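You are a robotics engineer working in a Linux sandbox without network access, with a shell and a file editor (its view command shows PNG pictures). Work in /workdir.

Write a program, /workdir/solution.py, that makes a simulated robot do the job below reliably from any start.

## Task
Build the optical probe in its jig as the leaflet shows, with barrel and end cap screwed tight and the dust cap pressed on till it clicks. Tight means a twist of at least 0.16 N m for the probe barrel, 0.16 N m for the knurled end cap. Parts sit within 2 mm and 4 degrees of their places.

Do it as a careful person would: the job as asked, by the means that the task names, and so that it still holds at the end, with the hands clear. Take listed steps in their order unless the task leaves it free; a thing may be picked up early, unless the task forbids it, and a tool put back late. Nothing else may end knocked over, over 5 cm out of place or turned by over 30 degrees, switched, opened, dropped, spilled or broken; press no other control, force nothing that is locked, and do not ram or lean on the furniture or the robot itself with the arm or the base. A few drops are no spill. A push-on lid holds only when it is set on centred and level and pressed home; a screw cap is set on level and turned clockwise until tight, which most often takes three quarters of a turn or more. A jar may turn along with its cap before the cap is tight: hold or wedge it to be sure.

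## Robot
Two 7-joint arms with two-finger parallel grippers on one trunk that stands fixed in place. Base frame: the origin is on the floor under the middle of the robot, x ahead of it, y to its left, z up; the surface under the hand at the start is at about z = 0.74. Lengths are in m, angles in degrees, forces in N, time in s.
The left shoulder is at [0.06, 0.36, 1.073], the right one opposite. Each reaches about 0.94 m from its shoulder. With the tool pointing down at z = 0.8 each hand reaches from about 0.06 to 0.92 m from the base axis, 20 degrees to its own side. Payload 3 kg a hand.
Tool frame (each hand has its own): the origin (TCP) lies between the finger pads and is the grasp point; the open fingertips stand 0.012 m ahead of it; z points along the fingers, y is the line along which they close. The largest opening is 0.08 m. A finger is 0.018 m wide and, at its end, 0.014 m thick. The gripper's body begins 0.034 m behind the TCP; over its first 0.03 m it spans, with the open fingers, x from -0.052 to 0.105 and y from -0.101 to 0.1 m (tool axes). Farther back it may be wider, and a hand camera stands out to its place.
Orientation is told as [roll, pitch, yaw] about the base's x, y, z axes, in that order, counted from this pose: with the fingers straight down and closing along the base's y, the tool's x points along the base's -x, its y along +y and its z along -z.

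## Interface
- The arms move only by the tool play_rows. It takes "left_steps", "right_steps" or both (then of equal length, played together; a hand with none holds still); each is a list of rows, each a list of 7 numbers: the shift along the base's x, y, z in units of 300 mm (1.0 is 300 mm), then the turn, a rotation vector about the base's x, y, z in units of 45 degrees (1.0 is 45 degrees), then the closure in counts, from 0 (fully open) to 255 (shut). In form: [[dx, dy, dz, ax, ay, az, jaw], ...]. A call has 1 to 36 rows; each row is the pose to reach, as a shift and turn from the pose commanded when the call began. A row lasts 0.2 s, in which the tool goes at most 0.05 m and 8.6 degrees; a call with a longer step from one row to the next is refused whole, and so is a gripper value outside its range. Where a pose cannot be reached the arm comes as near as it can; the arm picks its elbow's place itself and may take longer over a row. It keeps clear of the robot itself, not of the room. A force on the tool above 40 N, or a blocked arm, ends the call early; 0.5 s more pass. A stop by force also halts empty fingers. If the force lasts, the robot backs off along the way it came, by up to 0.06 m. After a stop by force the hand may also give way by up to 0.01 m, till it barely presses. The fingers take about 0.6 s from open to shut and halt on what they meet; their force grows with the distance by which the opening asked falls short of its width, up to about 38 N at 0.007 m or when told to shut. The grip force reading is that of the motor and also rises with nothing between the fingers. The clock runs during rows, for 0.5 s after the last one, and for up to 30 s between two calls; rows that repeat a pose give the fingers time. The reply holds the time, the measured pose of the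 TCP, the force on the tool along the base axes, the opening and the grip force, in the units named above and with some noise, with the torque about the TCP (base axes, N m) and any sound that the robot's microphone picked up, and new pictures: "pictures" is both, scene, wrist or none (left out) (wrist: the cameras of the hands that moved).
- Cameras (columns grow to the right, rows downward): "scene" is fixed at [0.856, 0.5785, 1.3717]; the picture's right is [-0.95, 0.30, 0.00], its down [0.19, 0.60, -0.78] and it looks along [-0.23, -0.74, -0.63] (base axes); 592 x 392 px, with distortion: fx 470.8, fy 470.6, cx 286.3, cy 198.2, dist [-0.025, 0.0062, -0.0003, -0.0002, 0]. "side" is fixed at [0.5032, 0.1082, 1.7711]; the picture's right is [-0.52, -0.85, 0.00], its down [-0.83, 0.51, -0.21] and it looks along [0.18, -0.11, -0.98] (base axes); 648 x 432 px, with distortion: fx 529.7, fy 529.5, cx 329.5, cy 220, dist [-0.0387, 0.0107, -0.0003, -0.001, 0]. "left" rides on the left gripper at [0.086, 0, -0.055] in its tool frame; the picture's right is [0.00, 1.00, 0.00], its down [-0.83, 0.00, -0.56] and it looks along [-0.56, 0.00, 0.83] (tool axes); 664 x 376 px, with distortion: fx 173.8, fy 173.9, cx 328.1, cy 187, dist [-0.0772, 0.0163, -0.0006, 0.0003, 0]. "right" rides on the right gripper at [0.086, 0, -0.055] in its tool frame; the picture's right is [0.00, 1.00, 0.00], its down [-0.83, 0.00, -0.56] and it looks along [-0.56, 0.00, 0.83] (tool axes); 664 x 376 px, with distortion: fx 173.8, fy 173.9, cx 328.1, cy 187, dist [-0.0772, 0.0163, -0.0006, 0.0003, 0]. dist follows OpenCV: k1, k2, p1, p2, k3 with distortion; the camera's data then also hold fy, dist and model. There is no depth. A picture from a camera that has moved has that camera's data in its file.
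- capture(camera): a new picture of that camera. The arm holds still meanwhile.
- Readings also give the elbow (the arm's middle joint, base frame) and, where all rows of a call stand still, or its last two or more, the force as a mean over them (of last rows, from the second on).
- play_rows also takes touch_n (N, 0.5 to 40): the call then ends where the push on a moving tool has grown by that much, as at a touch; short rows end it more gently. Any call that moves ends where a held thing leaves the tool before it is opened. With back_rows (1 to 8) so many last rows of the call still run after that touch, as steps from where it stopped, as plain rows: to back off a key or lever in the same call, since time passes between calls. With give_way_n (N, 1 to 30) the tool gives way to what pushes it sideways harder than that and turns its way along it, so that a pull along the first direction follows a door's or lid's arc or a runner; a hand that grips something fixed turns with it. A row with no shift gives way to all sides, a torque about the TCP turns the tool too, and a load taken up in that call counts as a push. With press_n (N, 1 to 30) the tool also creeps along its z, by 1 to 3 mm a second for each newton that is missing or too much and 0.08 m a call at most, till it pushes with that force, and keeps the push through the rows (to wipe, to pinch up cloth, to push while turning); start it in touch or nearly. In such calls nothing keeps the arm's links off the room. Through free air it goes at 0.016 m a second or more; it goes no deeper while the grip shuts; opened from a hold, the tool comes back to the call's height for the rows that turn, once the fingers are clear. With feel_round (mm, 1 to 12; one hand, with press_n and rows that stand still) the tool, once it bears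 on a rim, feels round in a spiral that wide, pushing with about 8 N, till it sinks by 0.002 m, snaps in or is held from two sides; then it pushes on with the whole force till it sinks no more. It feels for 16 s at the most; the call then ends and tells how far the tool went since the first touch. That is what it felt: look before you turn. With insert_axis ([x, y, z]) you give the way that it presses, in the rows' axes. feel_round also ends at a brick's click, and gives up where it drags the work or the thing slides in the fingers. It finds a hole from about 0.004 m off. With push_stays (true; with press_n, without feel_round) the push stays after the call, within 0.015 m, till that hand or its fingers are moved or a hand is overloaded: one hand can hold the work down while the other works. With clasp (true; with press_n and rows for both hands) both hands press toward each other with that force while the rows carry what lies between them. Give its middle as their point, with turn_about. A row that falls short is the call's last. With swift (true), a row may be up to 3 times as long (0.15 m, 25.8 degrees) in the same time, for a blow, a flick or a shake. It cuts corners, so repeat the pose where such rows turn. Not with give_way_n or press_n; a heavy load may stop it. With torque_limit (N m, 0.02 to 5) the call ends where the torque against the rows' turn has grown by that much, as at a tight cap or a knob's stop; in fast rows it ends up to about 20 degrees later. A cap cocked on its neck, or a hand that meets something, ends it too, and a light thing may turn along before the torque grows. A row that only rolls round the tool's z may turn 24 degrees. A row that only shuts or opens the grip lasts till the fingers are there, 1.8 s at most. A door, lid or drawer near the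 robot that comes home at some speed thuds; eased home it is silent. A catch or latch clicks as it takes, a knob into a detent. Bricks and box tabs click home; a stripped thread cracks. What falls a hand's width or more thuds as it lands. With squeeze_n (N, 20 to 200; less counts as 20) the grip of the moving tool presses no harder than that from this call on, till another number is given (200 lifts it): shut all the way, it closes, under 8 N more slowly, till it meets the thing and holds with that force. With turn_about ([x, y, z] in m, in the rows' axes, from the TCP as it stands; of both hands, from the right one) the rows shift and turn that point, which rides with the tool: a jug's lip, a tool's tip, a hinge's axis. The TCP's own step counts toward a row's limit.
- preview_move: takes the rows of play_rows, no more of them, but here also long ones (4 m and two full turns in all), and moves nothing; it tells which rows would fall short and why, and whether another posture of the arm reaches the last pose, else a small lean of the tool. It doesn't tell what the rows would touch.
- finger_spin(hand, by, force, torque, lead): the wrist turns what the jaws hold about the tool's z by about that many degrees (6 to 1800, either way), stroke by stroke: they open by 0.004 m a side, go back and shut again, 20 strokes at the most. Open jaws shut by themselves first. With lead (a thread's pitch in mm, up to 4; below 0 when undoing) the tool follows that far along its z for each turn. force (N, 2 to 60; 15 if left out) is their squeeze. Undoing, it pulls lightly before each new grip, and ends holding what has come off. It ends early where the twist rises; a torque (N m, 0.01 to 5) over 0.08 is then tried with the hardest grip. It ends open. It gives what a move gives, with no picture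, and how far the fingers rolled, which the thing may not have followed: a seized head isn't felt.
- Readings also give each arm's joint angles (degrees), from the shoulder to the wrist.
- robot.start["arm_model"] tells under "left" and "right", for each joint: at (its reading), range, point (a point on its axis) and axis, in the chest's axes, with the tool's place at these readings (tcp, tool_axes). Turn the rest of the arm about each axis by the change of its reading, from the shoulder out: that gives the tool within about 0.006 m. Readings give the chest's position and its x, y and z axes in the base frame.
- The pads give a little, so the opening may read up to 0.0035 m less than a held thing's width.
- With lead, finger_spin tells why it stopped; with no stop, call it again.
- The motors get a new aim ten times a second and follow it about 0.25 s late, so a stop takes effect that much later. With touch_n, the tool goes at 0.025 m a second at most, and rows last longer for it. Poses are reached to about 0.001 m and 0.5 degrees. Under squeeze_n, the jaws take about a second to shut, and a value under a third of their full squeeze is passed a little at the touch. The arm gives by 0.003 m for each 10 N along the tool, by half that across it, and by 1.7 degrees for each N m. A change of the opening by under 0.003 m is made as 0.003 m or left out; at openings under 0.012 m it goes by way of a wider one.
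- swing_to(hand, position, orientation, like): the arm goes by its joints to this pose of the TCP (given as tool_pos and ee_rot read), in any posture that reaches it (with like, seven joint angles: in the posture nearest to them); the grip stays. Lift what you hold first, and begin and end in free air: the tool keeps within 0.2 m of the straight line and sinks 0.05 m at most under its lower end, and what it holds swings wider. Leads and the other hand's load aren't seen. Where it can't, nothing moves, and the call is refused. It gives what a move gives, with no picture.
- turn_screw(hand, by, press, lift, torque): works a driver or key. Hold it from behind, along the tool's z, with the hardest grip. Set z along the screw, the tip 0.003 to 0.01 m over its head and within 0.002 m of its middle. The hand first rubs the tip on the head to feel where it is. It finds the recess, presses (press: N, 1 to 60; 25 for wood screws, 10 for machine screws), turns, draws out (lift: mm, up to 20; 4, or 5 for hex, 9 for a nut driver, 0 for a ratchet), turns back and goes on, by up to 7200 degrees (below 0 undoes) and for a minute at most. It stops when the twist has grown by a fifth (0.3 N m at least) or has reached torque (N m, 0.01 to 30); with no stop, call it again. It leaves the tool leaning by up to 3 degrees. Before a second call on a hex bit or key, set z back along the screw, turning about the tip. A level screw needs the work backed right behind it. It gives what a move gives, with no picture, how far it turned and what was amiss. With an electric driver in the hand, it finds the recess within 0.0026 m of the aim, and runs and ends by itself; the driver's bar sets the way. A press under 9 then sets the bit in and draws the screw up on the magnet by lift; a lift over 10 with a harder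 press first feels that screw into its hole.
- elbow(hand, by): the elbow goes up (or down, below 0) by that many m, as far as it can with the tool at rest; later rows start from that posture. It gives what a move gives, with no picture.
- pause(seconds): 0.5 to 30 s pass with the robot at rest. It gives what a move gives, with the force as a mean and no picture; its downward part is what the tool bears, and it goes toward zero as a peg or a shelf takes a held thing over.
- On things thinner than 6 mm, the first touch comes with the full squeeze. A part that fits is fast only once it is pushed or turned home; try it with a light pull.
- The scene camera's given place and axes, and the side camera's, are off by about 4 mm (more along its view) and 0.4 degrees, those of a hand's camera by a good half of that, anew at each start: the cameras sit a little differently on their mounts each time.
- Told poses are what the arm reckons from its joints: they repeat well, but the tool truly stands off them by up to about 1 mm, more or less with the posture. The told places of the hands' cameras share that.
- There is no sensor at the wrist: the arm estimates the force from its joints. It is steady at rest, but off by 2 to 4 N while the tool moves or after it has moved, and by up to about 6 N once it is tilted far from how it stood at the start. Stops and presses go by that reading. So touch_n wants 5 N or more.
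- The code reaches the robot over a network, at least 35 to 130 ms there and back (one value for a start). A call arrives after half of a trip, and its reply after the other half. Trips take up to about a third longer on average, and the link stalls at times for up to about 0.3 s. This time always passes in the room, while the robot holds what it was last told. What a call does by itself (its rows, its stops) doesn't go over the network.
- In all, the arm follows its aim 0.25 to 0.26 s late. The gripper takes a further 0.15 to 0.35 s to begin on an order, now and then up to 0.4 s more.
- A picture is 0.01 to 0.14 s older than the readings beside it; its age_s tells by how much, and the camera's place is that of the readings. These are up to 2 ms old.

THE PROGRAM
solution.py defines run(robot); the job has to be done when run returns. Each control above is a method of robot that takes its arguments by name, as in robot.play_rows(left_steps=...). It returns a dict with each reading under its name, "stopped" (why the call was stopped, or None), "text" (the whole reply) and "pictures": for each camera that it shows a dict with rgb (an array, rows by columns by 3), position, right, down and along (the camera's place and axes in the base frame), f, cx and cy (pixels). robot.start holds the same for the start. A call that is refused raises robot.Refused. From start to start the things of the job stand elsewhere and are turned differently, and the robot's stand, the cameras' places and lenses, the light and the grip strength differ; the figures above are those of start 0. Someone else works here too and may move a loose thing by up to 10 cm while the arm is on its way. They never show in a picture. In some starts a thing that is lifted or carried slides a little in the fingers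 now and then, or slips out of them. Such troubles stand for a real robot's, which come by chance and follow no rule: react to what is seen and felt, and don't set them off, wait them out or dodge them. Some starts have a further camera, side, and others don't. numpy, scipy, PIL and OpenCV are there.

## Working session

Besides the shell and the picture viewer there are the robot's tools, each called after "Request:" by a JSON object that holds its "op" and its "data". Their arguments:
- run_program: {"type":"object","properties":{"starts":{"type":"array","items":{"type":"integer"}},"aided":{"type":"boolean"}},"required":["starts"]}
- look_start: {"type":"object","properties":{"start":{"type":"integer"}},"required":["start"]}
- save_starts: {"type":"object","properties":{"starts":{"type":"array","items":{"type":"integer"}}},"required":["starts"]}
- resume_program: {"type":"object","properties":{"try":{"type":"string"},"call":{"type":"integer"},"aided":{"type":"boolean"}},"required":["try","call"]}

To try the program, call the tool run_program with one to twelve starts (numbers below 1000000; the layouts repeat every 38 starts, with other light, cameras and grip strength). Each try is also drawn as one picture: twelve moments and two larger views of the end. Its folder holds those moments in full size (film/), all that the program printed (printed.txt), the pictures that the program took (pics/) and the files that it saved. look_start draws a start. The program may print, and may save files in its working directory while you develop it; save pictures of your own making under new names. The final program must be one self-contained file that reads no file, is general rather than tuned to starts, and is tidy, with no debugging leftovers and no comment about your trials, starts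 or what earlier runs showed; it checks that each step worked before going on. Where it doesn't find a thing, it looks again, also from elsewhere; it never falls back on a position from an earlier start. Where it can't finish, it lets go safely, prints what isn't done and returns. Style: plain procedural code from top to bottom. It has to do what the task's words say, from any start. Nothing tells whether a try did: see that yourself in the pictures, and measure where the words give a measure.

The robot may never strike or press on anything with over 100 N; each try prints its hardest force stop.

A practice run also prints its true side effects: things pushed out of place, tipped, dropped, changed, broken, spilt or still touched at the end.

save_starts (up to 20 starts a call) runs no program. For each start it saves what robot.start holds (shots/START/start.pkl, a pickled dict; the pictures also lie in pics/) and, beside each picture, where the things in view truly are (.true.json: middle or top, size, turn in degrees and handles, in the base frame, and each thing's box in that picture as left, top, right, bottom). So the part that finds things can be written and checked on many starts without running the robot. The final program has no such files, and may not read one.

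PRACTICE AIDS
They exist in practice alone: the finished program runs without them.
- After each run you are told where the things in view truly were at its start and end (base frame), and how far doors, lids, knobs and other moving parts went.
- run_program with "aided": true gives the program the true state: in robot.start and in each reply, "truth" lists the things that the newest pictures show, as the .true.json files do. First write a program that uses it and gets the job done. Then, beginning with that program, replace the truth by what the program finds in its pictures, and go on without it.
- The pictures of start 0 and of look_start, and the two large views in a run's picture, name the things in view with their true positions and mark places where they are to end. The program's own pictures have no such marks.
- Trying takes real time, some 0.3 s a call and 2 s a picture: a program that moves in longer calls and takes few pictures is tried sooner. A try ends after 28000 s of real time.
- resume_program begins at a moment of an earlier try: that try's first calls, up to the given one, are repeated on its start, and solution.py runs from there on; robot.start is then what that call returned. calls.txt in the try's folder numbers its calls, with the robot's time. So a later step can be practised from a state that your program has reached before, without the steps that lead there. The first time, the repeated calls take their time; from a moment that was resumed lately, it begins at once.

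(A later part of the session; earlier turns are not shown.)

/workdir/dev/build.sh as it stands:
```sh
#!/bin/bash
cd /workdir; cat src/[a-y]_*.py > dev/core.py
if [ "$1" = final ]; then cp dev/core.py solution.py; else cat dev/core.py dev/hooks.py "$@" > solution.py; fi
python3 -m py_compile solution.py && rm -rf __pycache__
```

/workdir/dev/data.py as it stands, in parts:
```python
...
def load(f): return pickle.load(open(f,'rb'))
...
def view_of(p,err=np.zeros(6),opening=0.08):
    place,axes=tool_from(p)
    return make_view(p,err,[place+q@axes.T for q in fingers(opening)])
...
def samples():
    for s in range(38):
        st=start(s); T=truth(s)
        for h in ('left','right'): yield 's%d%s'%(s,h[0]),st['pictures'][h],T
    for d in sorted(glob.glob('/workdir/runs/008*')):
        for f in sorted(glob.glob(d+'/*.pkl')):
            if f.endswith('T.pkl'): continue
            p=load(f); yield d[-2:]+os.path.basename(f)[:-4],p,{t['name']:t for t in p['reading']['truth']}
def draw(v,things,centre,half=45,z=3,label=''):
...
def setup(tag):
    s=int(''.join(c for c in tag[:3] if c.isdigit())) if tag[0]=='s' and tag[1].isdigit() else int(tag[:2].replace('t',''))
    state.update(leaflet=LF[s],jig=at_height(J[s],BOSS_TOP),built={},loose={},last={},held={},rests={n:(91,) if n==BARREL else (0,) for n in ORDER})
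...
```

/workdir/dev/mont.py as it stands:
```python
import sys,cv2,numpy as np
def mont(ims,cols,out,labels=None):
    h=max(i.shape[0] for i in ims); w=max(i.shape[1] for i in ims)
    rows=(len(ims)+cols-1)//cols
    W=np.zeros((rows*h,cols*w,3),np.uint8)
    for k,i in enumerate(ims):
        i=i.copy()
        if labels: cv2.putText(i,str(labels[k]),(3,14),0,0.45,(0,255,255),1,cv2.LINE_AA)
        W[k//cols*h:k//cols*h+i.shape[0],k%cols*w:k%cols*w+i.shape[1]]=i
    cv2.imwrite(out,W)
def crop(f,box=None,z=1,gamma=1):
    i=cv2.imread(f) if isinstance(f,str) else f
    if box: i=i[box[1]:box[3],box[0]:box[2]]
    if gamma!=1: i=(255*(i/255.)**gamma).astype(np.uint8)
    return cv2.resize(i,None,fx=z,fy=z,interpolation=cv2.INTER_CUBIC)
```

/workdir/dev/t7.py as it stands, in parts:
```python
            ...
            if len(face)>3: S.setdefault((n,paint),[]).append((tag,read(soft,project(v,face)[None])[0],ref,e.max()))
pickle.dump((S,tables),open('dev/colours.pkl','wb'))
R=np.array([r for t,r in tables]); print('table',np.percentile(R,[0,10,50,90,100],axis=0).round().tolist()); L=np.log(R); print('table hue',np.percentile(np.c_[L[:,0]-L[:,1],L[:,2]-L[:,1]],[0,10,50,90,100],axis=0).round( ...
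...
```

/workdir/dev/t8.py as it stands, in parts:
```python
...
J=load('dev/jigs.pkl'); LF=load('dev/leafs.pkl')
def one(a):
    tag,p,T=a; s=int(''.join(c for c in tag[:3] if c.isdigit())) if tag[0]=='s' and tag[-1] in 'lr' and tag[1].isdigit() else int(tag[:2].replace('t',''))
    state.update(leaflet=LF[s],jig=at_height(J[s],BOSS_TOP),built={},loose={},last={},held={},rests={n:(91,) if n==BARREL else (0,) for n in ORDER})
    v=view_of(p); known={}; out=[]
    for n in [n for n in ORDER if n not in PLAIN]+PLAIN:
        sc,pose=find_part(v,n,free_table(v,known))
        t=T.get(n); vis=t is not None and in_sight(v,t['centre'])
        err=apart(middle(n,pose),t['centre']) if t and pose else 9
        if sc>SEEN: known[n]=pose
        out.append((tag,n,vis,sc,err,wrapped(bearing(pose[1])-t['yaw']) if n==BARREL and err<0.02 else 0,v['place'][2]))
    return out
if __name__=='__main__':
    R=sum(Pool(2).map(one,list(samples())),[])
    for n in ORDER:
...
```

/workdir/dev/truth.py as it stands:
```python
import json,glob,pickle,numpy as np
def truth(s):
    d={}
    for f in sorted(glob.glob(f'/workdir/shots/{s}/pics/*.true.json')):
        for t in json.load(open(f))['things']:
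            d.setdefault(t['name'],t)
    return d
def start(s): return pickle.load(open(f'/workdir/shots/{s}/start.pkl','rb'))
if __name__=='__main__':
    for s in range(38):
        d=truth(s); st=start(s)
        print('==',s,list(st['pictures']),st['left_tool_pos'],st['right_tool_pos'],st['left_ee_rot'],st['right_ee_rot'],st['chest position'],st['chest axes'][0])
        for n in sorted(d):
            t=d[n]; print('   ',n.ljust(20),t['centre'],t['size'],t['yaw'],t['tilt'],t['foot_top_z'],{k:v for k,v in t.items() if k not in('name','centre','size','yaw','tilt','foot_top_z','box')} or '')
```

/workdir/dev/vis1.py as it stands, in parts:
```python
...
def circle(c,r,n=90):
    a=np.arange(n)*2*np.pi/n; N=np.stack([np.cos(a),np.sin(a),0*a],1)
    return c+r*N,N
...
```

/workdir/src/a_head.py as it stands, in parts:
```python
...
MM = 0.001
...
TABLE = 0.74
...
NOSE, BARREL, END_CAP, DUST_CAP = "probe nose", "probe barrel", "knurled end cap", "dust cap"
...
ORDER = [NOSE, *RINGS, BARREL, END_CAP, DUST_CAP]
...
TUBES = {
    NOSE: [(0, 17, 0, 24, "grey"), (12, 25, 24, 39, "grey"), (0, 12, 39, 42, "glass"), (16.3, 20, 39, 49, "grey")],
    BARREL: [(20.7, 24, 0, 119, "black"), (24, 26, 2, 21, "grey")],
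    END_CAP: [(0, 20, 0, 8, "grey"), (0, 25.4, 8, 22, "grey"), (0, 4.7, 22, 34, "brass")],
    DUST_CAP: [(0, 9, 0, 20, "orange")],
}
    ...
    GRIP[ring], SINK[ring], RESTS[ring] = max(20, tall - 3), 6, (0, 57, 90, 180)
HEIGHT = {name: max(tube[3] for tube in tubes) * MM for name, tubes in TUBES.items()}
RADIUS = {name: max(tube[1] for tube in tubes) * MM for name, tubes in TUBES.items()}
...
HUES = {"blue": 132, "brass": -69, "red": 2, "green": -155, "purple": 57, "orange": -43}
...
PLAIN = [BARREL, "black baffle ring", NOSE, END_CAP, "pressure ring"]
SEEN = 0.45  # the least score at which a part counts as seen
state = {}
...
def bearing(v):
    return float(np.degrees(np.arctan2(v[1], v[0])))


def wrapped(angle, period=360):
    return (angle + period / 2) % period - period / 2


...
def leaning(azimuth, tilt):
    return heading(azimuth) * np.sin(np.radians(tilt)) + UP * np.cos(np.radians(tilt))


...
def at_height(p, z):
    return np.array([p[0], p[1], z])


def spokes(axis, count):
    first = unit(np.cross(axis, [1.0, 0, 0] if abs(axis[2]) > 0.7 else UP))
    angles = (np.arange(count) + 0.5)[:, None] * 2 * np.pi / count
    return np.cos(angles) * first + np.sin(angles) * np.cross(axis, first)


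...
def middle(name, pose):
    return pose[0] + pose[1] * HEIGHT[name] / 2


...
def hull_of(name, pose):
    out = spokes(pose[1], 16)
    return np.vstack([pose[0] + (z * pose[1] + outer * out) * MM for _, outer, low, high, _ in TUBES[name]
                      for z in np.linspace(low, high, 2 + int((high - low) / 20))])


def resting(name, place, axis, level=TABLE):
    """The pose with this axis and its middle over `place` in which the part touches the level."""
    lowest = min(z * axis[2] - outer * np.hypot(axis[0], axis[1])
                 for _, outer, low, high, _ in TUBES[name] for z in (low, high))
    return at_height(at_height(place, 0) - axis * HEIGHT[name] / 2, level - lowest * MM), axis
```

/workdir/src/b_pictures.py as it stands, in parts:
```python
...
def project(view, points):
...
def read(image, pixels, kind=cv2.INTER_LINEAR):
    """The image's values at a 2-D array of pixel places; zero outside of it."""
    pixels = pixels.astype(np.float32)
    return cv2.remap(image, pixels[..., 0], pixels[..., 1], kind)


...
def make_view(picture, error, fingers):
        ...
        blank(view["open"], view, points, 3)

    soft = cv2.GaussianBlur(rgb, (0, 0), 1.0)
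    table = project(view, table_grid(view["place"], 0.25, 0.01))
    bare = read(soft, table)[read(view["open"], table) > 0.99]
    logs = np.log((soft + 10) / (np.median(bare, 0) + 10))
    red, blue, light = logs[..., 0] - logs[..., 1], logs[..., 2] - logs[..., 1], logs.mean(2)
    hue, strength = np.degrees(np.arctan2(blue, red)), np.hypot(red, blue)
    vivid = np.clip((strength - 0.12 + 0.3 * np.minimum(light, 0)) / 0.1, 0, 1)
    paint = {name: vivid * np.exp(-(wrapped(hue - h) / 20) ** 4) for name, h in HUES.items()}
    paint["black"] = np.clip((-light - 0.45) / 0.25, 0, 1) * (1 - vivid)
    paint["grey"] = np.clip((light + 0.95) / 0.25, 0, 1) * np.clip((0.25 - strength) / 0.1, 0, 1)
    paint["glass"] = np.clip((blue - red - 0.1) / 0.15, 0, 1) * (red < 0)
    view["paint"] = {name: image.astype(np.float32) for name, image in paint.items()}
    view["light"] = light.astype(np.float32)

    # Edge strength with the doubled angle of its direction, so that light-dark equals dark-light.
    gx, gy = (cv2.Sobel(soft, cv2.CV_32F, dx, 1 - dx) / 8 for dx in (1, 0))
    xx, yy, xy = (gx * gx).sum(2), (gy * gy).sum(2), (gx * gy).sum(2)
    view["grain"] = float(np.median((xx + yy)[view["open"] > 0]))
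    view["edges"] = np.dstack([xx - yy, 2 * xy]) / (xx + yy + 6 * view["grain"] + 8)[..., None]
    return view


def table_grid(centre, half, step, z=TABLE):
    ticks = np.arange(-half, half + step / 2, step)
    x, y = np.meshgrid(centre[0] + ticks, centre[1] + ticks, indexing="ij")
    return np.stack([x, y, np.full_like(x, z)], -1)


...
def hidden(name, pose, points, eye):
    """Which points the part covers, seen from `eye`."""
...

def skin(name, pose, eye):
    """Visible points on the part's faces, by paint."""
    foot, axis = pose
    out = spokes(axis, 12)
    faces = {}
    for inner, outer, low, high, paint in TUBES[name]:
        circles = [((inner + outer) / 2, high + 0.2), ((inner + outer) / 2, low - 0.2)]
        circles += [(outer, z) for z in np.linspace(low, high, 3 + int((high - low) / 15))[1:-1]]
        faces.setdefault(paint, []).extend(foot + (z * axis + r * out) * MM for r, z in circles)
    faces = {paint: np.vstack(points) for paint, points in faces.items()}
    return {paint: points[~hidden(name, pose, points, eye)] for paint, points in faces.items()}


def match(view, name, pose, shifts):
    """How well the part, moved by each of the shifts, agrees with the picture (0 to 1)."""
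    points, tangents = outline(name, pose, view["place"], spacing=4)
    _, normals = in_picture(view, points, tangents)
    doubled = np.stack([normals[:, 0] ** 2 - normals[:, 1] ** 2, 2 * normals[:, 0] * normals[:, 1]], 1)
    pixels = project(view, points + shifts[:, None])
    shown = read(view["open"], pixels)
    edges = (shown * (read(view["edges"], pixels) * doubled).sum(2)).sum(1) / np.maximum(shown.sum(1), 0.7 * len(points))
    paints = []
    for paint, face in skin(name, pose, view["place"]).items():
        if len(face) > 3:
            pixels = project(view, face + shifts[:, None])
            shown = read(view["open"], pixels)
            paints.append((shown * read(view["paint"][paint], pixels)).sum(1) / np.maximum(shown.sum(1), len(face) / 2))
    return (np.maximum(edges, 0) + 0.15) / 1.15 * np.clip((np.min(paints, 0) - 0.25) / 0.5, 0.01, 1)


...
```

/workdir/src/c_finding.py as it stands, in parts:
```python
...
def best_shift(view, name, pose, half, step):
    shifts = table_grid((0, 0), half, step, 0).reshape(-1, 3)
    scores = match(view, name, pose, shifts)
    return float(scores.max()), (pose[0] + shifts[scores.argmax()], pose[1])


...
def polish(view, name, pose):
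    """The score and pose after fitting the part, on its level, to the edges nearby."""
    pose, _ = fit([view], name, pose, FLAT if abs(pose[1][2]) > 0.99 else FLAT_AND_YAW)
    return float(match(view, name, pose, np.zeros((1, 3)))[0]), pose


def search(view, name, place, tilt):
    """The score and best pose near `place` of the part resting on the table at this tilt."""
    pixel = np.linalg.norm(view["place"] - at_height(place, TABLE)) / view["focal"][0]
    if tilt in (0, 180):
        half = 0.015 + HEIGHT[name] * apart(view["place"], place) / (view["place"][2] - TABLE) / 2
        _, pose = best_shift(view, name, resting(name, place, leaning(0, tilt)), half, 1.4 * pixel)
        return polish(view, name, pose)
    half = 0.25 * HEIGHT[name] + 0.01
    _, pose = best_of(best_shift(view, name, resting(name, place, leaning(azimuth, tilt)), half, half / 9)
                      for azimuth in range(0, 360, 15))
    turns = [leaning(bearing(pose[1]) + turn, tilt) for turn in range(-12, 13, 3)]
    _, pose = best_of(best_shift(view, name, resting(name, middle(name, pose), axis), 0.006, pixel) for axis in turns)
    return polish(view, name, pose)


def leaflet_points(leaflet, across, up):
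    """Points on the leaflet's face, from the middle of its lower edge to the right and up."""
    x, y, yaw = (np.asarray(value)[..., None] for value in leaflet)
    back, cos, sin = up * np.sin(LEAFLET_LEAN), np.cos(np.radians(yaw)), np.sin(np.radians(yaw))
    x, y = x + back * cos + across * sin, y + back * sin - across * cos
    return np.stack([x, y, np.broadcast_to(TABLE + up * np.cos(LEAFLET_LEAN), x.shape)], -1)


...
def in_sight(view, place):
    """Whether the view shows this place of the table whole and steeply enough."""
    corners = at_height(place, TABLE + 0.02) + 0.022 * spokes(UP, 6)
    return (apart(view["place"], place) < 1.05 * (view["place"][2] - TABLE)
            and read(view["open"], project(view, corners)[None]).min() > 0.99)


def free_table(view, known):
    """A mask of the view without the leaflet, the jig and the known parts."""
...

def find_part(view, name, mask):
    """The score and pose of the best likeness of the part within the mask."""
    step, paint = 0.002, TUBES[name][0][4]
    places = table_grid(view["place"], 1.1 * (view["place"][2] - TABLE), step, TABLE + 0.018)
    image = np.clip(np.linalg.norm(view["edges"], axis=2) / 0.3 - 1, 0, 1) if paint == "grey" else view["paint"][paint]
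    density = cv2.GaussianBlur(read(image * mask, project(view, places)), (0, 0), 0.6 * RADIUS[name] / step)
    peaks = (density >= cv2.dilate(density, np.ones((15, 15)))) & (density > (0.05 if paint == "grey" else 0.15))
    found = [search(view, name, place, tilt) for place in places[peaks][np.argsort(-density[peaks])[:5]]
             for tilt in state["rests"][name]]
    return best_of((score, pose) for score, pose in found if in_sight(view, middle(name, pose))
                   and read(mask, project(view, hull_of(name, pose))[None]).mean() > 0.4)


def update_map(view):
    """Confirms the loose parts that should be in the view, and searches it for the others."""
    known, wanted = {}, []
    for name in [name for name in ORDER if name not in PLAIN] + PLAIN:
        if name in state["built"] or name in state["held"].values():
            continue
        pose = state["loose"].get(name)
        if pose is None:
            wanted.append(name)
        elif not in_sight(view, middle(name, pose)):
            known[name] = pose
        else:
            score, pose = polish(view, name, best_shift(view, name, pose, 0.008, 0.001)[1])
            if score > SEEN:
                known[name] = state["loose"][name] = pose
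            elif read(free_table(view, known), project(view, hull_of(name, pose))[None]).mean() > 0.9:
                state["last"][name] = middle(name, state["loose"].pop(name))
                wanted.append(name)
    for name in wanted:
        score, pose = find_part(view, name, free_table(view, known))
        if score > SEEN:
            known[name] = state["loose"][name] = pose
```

View /workdir/view/a.png

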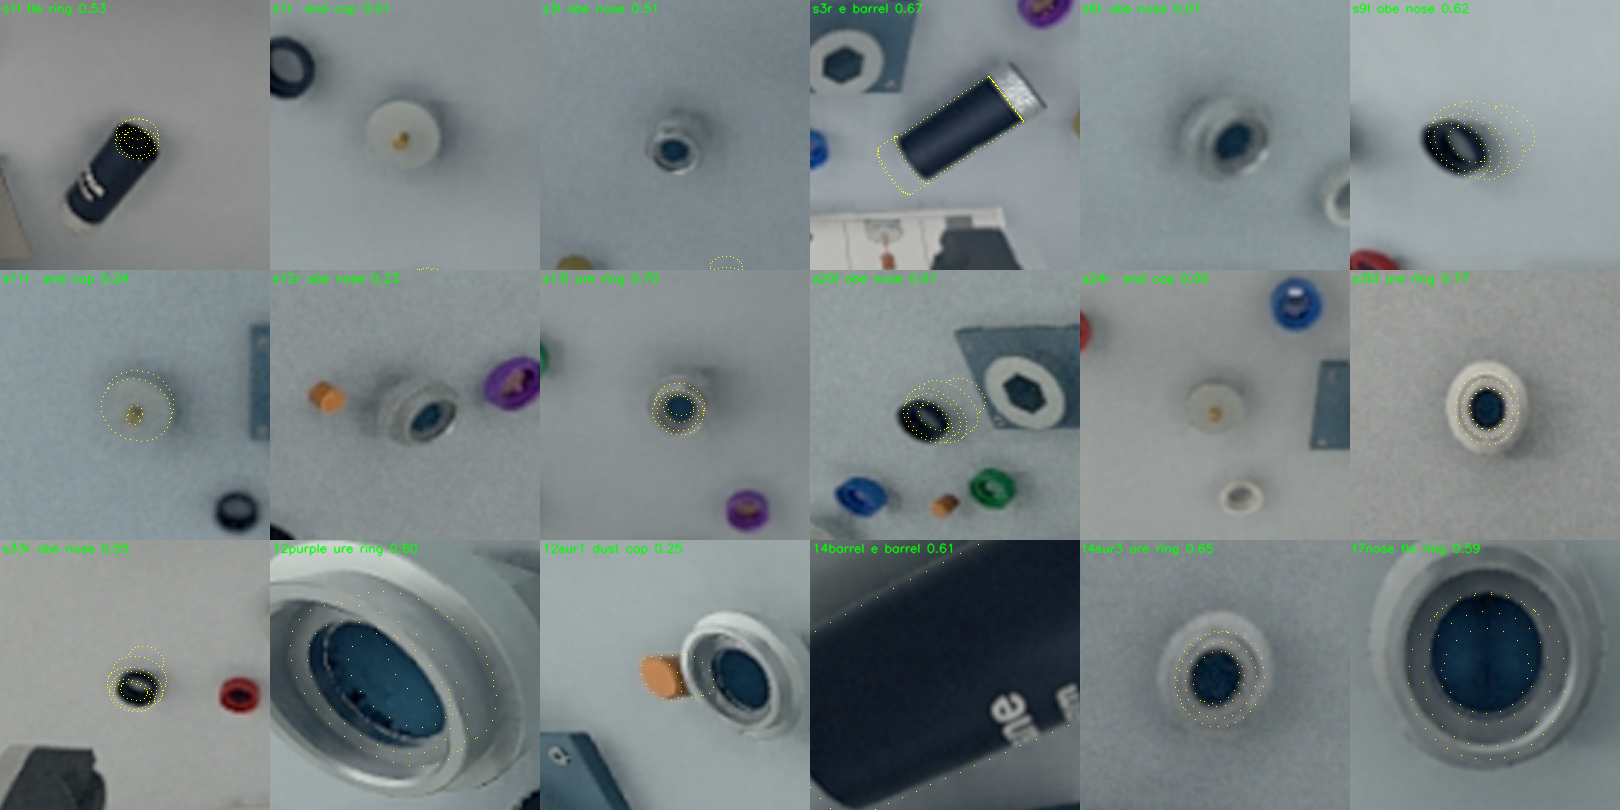

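```bash
cd /workdir && python3 - <<'EOF'
s=open('src/b_pictures.py').read()
a=s.index('    vivid = np.clip'); b=s.index('    view["paint"] =')
s=s[:a]+'''    paint = {name: np.clip((strength - 0.13) / 0.1, 0, 1) * np.exp(-(wrapped(hue - h) / 20) ** 4) for name, h in HUES.items()}
    vivid = np.clip((strength - 0.12 + 0.3 * np.minimum(light, 0)) / 0.1, 0, 1)
    paint["blue"] *= vivid
    paint["black"] = np.clip((-light - 0.45) / 0.25, 0, 1) * (1 - vivid)
    paint["grey"] = np.clip((light + 0.95) / 0.25, 0, 1) * np.clip((0.25 - strength) / 0.1, 0, 1)
    paint["glass"] = np.clip((blue - red - 0.1) / 0.15, 0, 1) * (red < 0)
    paint["light"] = 1 - paint["black"]
'''+s[b:]
a=s.index('def skin'); b=s.index('def match')
s=s[:a]+'''def skin(view, name, pose):
    """The paints that must show, each with its points: on the tubes, and round a black part."""
    foot, axis = pose
    out = spokes(axis, 12)
    faces = []
    for inner, outer, low, high, paint in TUBES[name]:
        circles = [((inner + outer) / 2, high + 0.2), ((inner + outer) / 2, low - 0.2)]
        circles += [(outer, z) for z in np.linspace(low, high, 3 + int((high - low) / 15))[1:-1]]
        points = np.vstack([foot + (z * axis + r * out) * MM for r, z in circles])
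        faces.append((paint, points[~hidden(name, pose, points, view["place"])]))
    if TUBES[name][0][4] == "black":
        hull = hull_of(name, pose) - middle(name, pose)
        rim = cv2.convexHull(project(view, middle(name, pose) + hull).astype(np.float32), returnPoints=False)
        faces += [("light", middle(name, pose) + 1.3 * arc) for arc in np.array_split(hull[rim.ravel()], 4)]
    return [(paint, points) for paint, points in faces if len(points) > 3]


'''+s[b:]
a=s.index('    paints = []\n'); b=s.index('    return (np.maximum(edges, 0)')
s=s[:a]+'''    paints = []
    for paint, face in skin(view, name, pose):
        pixels = project(view, face + shifts[:, None])
        shown = read(view["open"], pixels)
        paints.append(((shown * read(view["paint"][paint], pixels)).sum(1) + 1) / (shown.sum(1) + 1))
'''+s[b:]
s=s.replace("np.clip((np.min(paints, 0) - 0.25) / 0.5, 0.01, 1)","np.clip((np.min(paints, 0) - 0.2) / 0.5, 0.01, 1)")
open('src/b_pictures.py','w').write(s)
s=open('src/a_head.py').read()
s=s.replace('''HEIGHT = {name''','''TUBES["pressure ring"].append((0, 12, 0, 0.1, "grey"))  # the table, seen through its bore
HEIGHT = {name''')
open('src/a_head.py','w').write(s)

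s=open('src/c_finding.py').read()
a=s.index('    half = 0.25 * HEIGHT'); b=s.index('def leaflet_points')
s=s[:a]+'''    half = 0.3 * HEIGHT[name] + 0.01
    rough = [best_shift(view, name, resting(name, place, leaning(azimuth, tilt)), half, half / 9)
             for azimuth in range(0, 360, 12)]
    first = best_of(rough)
    found = []
    for _, pose in first, best_of(one for one in rough if one[1][1] @ first[1][1] < first[1][1][2] ** 2):
        turns = [resting(name, middle(name, pose), leaning(bearing(pose[1]) + turn, tilt)) for turn in range(-9, 10, 3)]
        found.append(polish(view, name, best_of(best_shift(view, name, one, 0.008, pixel) for one in turns)[1]))
    return best_of(found)


'''+s[b:]
a=s.index('def find_part('); 
s=s[:a]+'''def find_part(view, name, mask):
    """The score and pose of the best likeness of the part within the mask."""
    step, tube = 0.002, min(TUBES[name], key=lambda tube: tube[4] == "grey")
    image = np.clip(np.linalg.norm(view["edges"], axis=2) / 0.3 - 1, 0, 1)
    if tube[4] != "grey" and (len(state["rests"][name]) == 1 or tube is TUBES[name][0]):
        image = view["paint"][tube[4]]
    places = table_grid(view["place"], 1.1 * (view["place"][2] - TABLE), step, TABLE + min(tube[3], 40) * 0.8 * MM)
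    density = cv2.GaussianBlur(read(image * mask, project(view, places)), (0, 0), 0.6 * RADIUS[name] / step)
    peaks = (density >= cv2.dilate(density, np.ones((15, 15)))) & (density > max(0.01, density.max() / 5))
    found = [search(view, name, place, tilt) for place in places[peaks][np.argsort(-density[peaks])[:4]]
             for tilt in state["rests"][name]]
    return best_of((score, pose) for score, pose in found if in_sight(view, middle(name, pose))
                   and read(mask, project(view, hull_of(name, pose))[None]).mean() > 0.4)


def update_map(views):
    """Confirms the loose parts that should be in the views, and searches them for the missing ones."""
    loose, names = state["loose"], [name for name in ORDER if name not in PLAIN] + PLAIN
    for name, pose in list(loose.items()):
        others = {other: loose[other] for other in loose if other != name}
        showing = [view for view in views if in_sight(view, middle(name, pose))
                   and read(free_table(view, others), project(view, hull_of(name, pose))[None]).mean() > 0.5]
        score, seen = best_of(polish(view, name, best_shift(view, name, pose, 0.008, 0.001)[1]) for view in showing)
        if score > SEEN:
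            loose[name] = seen
        elif showing:
            state["last"][name] = middle(name, loose.pop(name))
    for name in names:
        if name not in loose and name not in state["built"] and name not in state["held"].values():
            score, pose = best_of(find_part(view, name, free_table(view, loose)) for view in views)
            if score > SEEN:
                loose[name] = pose

'''
open('src/c_finding.py','w').write(s)
EOF
dev/build.sh; time python3 dev/t8.py
```

```text
probe nose 61 score [0.45 0.49 0.54 0.57] low [] missed ['t4nose', 't7sur3'] false [(0.5, 's34l', 229), (0.48, 's33r', 412), (0.48, 's25l', 414), (0.45, '12sur5', 283), (0.42, 's33l', 272), (0.39, 't7sur2', 395)] 
blue lens cell 61 score [0.55 0.59 0.68 0.73] low [] missed [] false [] 
spacer tube 64 score [0.73 0.75 0.78 0.81] low [] missed [] false [] 
red aperture stop 56 score [0.2  0.71 0.81 0.85] low [('12sur2', 0.2)] missed ['33black', '33pressure'] false [] 
green lens cell 68 score [0.6  0.68 0.72 0.74] low [] missed ['s27r'] false [] 
black baffle ring 50 score [0.6  0.6  0.7  0.77] low [] missed ['s33r', 's34l'] false [(0.54, 't7nose', 272), (0.46, 't4nose', 366), (0.34, 't7sur0', 370), (0.33, '29nose', 222)] 
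purple filter cell 67 score [0.64 0.74 0.77 0.8 ] low [] missed ['33dust'] false [] 
pressure ring 48 score [0.47 0.53 0.6  0.68] low [] missed ['s0r', 's3r', 's5l', 's15r', 's18r', 's20l', 's22r', 's23r'] false [(0.58, 's9l', 244), (0.53, 's3r', 427), (0.52, 's29l', 273), (0.5, 's4l', 362), (0.47, 's33l', 228), (0.47, 's20l', 243)] 
probe barrel 52 score [0.34 0.47 0.64 0.69] low [('33nose', 0.34)] missed ['s3r', 's18l', 's36r'] false [(0.67, 's3r', 17), (0.48, 's18l', 22), (0.34, 's22r', 307), (0.33, 't4sur5', 124), (0.33, 's12r', 18), (0.32, '12blue', 198)] [164, 4, 8, -88, 6, 7, 5, 6]
knurled end cap 46 score [0.39 0.48 0.55 0.61] low [('s17r', 0.39)] missed ['s1r', 's3r', 's4r', 's6r', 's10r', 's14r', 's22r', 's24r'] false [(0.38, 's37l', 96), (0.37, 's6l', 458), (0.35, 's16l', 323), (0.31, 't7sur3', 378)] 
dust cap 61 score [0.34 0.69 0.73 0.8 ] low [('12sur1', 0.34)] missed [] false [] 
real	4m19.654s
user	8m5.553s
sys	0m5.822s
```

```bash
cd /workdir && cat > dev/t9.py <<'EOF'
from data import *
A={'n':NOSE,'p':'pressure ring','k':'black baffle ring','b':BARREL,'e':END_CAP,'r':'red aperture stop'}
want=[w.split(':') for w in sys.argv[1:]]
ims=[]
for tag,p,T in samples():
  for w in want:
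    if tag!=w[0]: continue
    setup(tag); v=view_of(p); known={}
    for n in [n for n in ORDER if n not in PLAIN]+PLAIN:
        sc,pose=find_part(v,n,free_table(v,known))
        if n==A[w[1][0]]: break
        if sc>SEEN: known[n]=pose
    c=middle(n,pose) if pose and len(w[1])==1 else T[n]['centre']
    v['rgb']=v['rgb']*(0.6+0.4*free_table(v,known))[...,None]
    ims.append(draw(v,[(n,pose)] if pose else [],c,label='%s %s %.2f'%(tag,n[-8:],sc),half=66,z=2))
mont(ims,6,'view/a.png')
EOF
python3 dev/t9.py t4nose:nt t7sur3:nt s34l:n s33r:n 12sur5:n 33black:rt s33r:kt s34l:kt t7nose:k s0r:pt s5l:pt s15r:pt s18r:pt s9l:p s3r:p s29l:p s4l:p s3r:b s18l:b s1r:et s4r:et s6r:et s10r:et s14r:et
```

```text
(no output)
```

View /workdir/view/a.png

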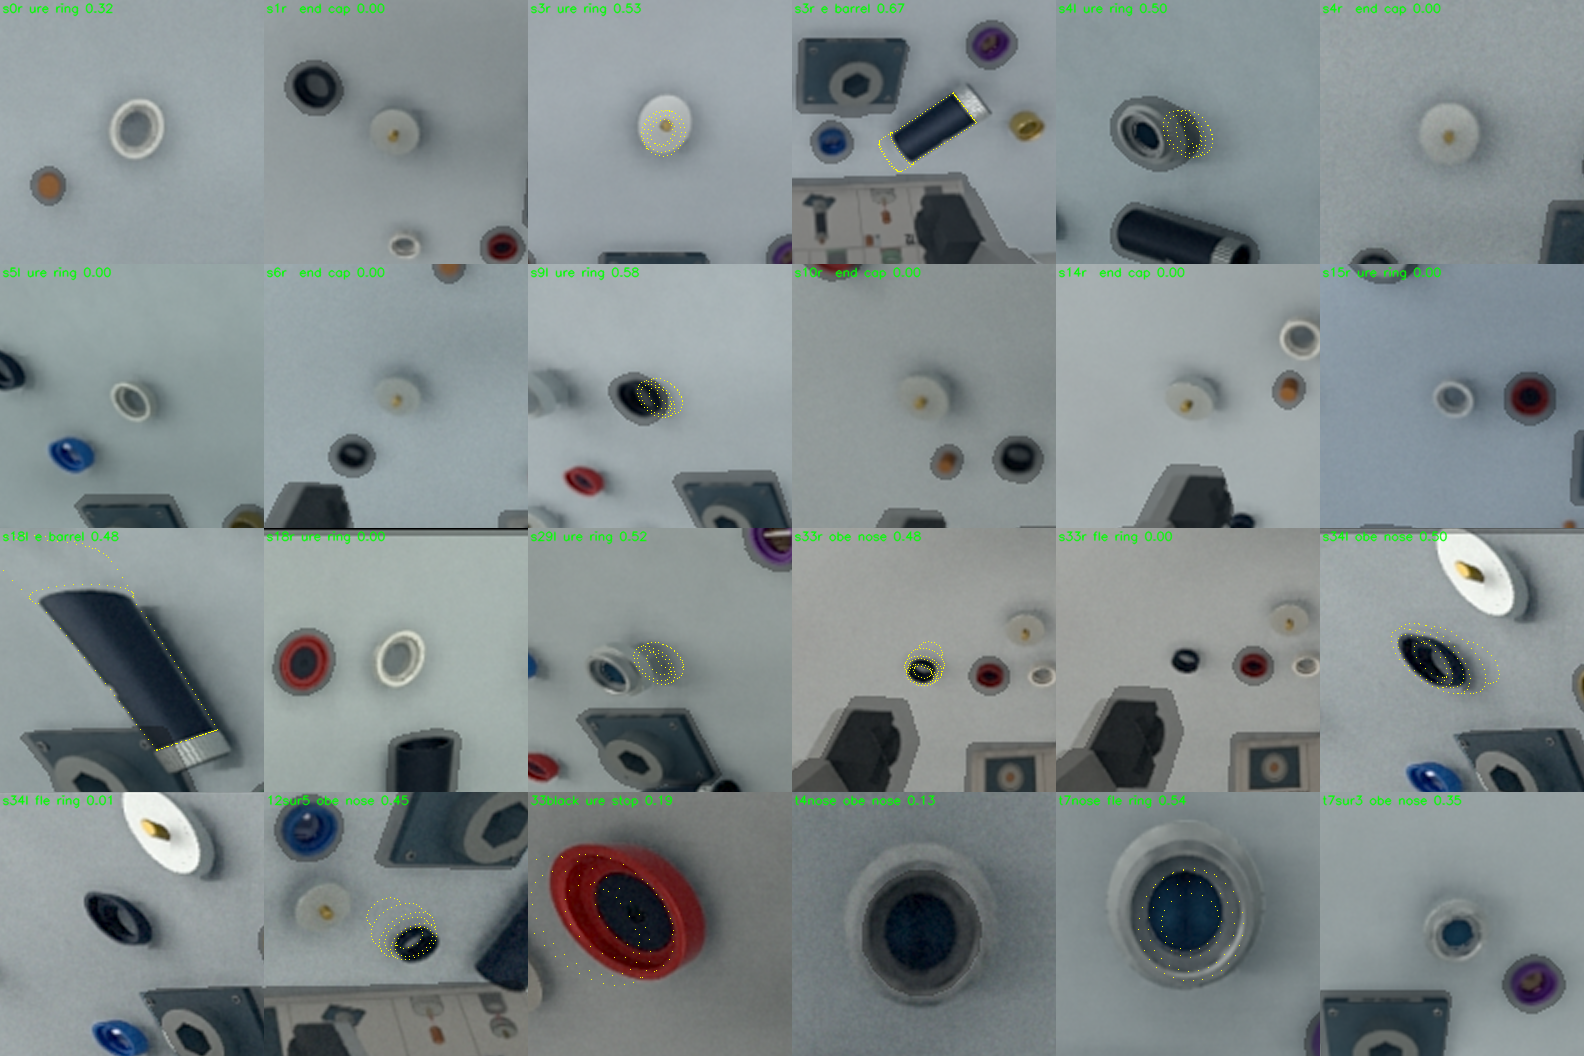

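```bash
cd /workdir && cat > dev/t10.py <<'EOF'
from data import *
S,_=load('dev/colours.pkl')
im=np.full((600,1200,3),255,np.uint8)
for k,col in [(('probe nose','glass'),(255,0,0)),(('black baffle ring','black'),(0,0,0)),(('probe barrel','black'),(0,140,0)),(('probe nose','grey'),(0,0,255)),(('blue lens cell','blue'),(255,200,0))]:
    for tag,c,ref,e in S[k]:
        g=np.log((c+10)/(ref+10)); r,b=g[:,0]-g[:,1],g[:,2]-g[:,1]; l=g.mean(1)
        for i in range(0,len(l),max(1,len(l)//8)):
            cv2.circle(im,(int(-l[i]*280+40),int(580-(b[i]-r[i])*400)),1,col,-1)
            cv2.circle(im,(int(-l[i]*280+640),int(580-(-r[i])*700)),1,col,-1)
for x in np.arange(0,2.1,0.5):
    for o in (40,640): cv2.putText(im,str(x),(int(x*280+o),595),0,0.4,(0,0,0)); cv2.line(im,(int(x*280+o),0),(int(x*280+o),580),(200,200,200))
for y in np.arange(0,1.5,0.2): cv2.putText(im,'%.1f'%y,(5,int(580-y*400)),0,0.4,(0,0,0)); cv2.putText(im,'%.1f'%y,(605,int(580-y*700)),0,0.4,(0,0,0))
cv2.imwrite('view/a.png',im)
EOF
python3 dev/t10.py
```

```text
(no output)
```

View /workdir/view/a.png

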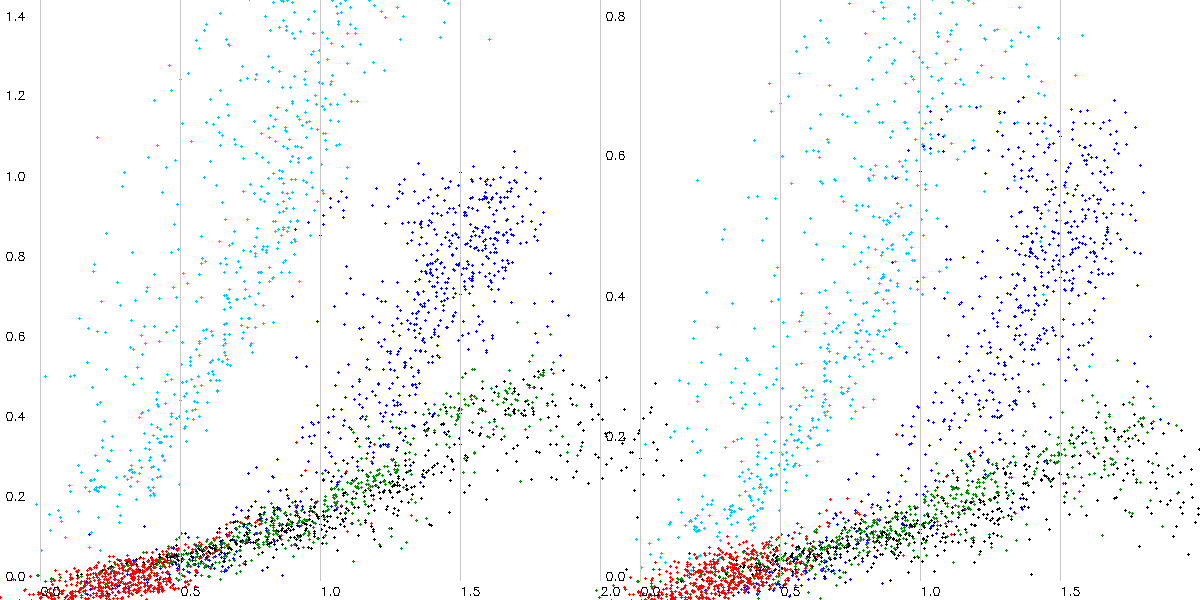

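```bash
cd /workdir && python3 - <<'EOF'
s=open('src/b_pictures.py').read()
a=s.index('    vivid = np.clip'); b=s.index('    paint["light"] =')
s=s[:a]+'''    teal = 0.14 * np.minimum(light, 0) - red
    paint["blue"] *= np.clip((strength - 0.12 + 0.3 * np.minimum(light, 0)) / 0.1, 0, 1)
    paint["black"] = np.clip((-light - 0.45) / 0.25, 0, 1) * np.clip((0.1 - np.abs(teal + 0.03)) / 0.03 + 1, 0, 1)
    paint["glass"] = np.clip((teal - 0.01) / 0.06, 0, 1) * (blue > 0)
    paint["grey"] = np.clip((light + 0.95) / 0.25, 0, 1) * np.clip((0.25 - strength) / 0.1, 0, 1)
'''+s[b:]
s=s.replace('''    gx, gy = (cv2.Sobel(soft, cv2.CV_32F, dx, 1 - dx) / 8 for dx in (1, 0))''','''    sharp = soft - 0.7 * cv2.GaussianBlur(rgb, (0, 0), 3.5)
    gx, gy = (cv2.Sobel(sharp, cv2.CV_32F, dx, 1 - dx) / 8 for dx in (1, 0))''')
s=s.replace('(xx + yy + 6 * view["grain"] + 8)[..., None]','(xx + yy + 6 * view["grain"] + 6)[..., None]')
open('src/b_pictures.py','w').write(s)

s=open('src/c_finding.py').read()
a=s.index('def search('); b=s.index('def leaflet_points')
s=s[:a]+'''def search(view, name, place, tilt):
    """The score and best pose near `place` of the part resting on the table at this tilt."""
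    pixel = np.linalg.norm(view["place"] - at_height(place, TABLE)) / view["focal"][0]
    half = 0.3 * HEIGHT[name] + 0.012
    step = max(1.4 * pixel, half / 10)
    blurred = {**view, "edges": cv2.GaussianBlur(view["edges"], (0, 0), 0.4 * step / pixel)}
    rough = [best_shift(blurred, name, resting(name, place, leaning(azimuth, tilt)), half, step)
             for azimuth in range(0, 360 if tilt % 180 else 1, 12)]
    score, first = best_of(rough)
    found = []
    for score, pose in (score, first), best_of(one for one in rough if one[1][1][:2] @ first[1][:2] < 0):
        if score > 0.15:
            turns = [leaning(bearing(pose[1]) + turn, tilt) for turn in (range(-9, 10, 3) if tilt % 180 else [0])]
            _, pose = best_of(best_shift(view, name, resting(name, middle(name, pose), axis), 1.5 * step, step / 4)
                              for axis in turns)
            found.append(polish(view, name, pose))
    return best_of(found)


'''+s[b:]
a=s.index('def find_part('); b=s.index('def update_map')
s=s[:a]+'''def find_part(view, name, mask):
    """The score and pose of the best likeness of the part within the mask."""
    view = {**view, "edges": view["edges"] * mask[..., None]}
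    _, radius, _, high, paint = min(TUBES[name], key=lambda tube: tube[4] == "grey")
    places = table_grid(view["place"], 1.1 * (view["place"][2] - TABLE), 0.002, TABLE + 0.8 * min(high, 40) * MM)

    def spread(image, mm):
        return cv2.GaussianBlur(read(image, project(view, places)), (0, 0), mm / 2)

    densities = []
    if paint != "grey":
        densities.append(spread(view["paint"][paint] * mask, 0.6 * radius) - spread(view["paint"][paint] * mask, 2 * radius))
    if TUBES[name][0][4] == "grey" and (paint == "grey" or len(state["rests"][name]) > 1):
        # On a round thing the edges run all ways, so that their doubled angles cancel.
        densities.append(spread(np.linalg.norm(view["edges"], axis=2), 14) - np.linalg.norm(spread(view["edges"], 14), axis=2) - 0.08)
    found = []
    for density in densities:
        peaks = (density >= cv2.dilate(density, np.ones((15, 15)))) & (density > 0.04)
        candidates = [place for place in places[peaks][np.argsort(-density[peaks])] if in_sight(view, place)]
        found += [search(view, name, place, tilt) for place in candidates[:4] for tilt in state["rests"][name]]
    return best_of((score, pose) for score, pose in found if pose and in_sight(view, middle(name, pose)))


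'''+s[b:]
open('src/c_finding.py','w').write(s)
s=open('dev/t8.py').read()
s=s.replace("Pool(2).map(one,list(samples()))","Pool(2).map(one,list(samples()),4)").replace("def one(a):\n","def one(a):\n    cv2.setNumThreads(1)\n")
open('dev/t8.py','w').write(s)
EOF
dev/build.sh; time OMP_NUM_THREADS=1 OPENBLAS_NUM_THREADS=1 python3 dev/t8.py
```

```text
probe nose 55 score [0.24 0.34 0.51 0.54] low [('s23l', 0.31), ('s29r', 0.34), ('s30l', 0.43), ('s37l', 0.24), ('29nose', 0.34)] missed ['s11r', 's20r', 's28l', '12sur3', '33dust', 't4nose', 't7nose'] false [(0.3, '14red', 438)] 
blue lens cell 59 score [0.49 0.55 0.64 0.71] low [] missed ['s8r', '33sur4'] false [] 
spacer tube 58 score [0.45 0.63 0.74 0.77] low [] missed ['s0r', 's25r', 's35r', '14sur0', '14sur1', '14sur2'] false [] 
red aperture stop 57 score [0.55 0.64 0.8  0.83] low [] missed ['t4sur3'] false [] 
green lens cell 66 score [0.48 0.66 0.69 0.72] low [] missed ['s27r', '14barrel'] false [] 
black baffle ring 50 score [0.2  0.45 0.64 0.75] low [('12black', 0.31), ('29black', 0.2), ('t4black', 0.41)] missed ['s33r', 's34l'] false [(0.66, 't7nose', 273), (0.53, 't4nose', 368), (0.43, '29nose', 223)] 
purple filter cell 66 score [0.59 0.69 0.73 0.77] low [] missed ['14blue', '33dust'] false [] 
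pressure ring 56 score [0.46 0.55 0.68 0.75] low [] missed ['s13r', 's36r', '14sur3'] false [(0.51, 's34l', 383), (0.43, 's30l', 608), (0.34, 's33l', 202), (0.33, 't7sur2', 444), (0.33, 's18l', 191), (0.33, '12sur5', 280)] 
probe barrel 53 score [0.33 0.44 0.63 0.69] low [('29dust', 0.33), ('29pressure', 0.39), ('33nose', 0.39)] missed ['s3r', 's36r'] false [(0.68, 's3r', 17), (0.32, 's30r', 814)] [-178, 8, -88, 6, 6, 6]
knurled end cap 55 score [0.36 0.47 0.54 0.63] low [('s17r', 0.36), ('s21r', 0.45), ('12sur5', 0.45)] missed ['s34l', '12black'] false [] 
dust cap 61 score [0.31 0.7  0.75 0.82] low [('12sur1', 0.31)] missed [] false [] 
real	3m7.232s
user	6m1.932s
sys	0m3.302s
```

```bash
cd /workdir && cat > dev/t11.py <<'EOF'
from data import *
ims=[]
for tag,p,T in samples():
    for key,n in (('black','black baffle ring'),('nose',NOSE)):
        if tag[2:]==key:
            v=view_of(p); c=T[n]['centre']; sc,pose=search(v,n,c,0)
            a=draw(v,[(n,pose)] if pose else [],c,half=65,z=2,label='%s %.2f'%(tag,sc))
            b=draw({**v,'rgb':255*np.dstack([v['paint']['black'],v['paint']['grey']*0.5,v['paint']['glass']])},[],c,half=65,z=2)
            ims.append(np.vstack([a,b]))
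mont(ims,6,'view/a.png')
EOF
python3 dev/t11.py
```

```text
(no output)
```

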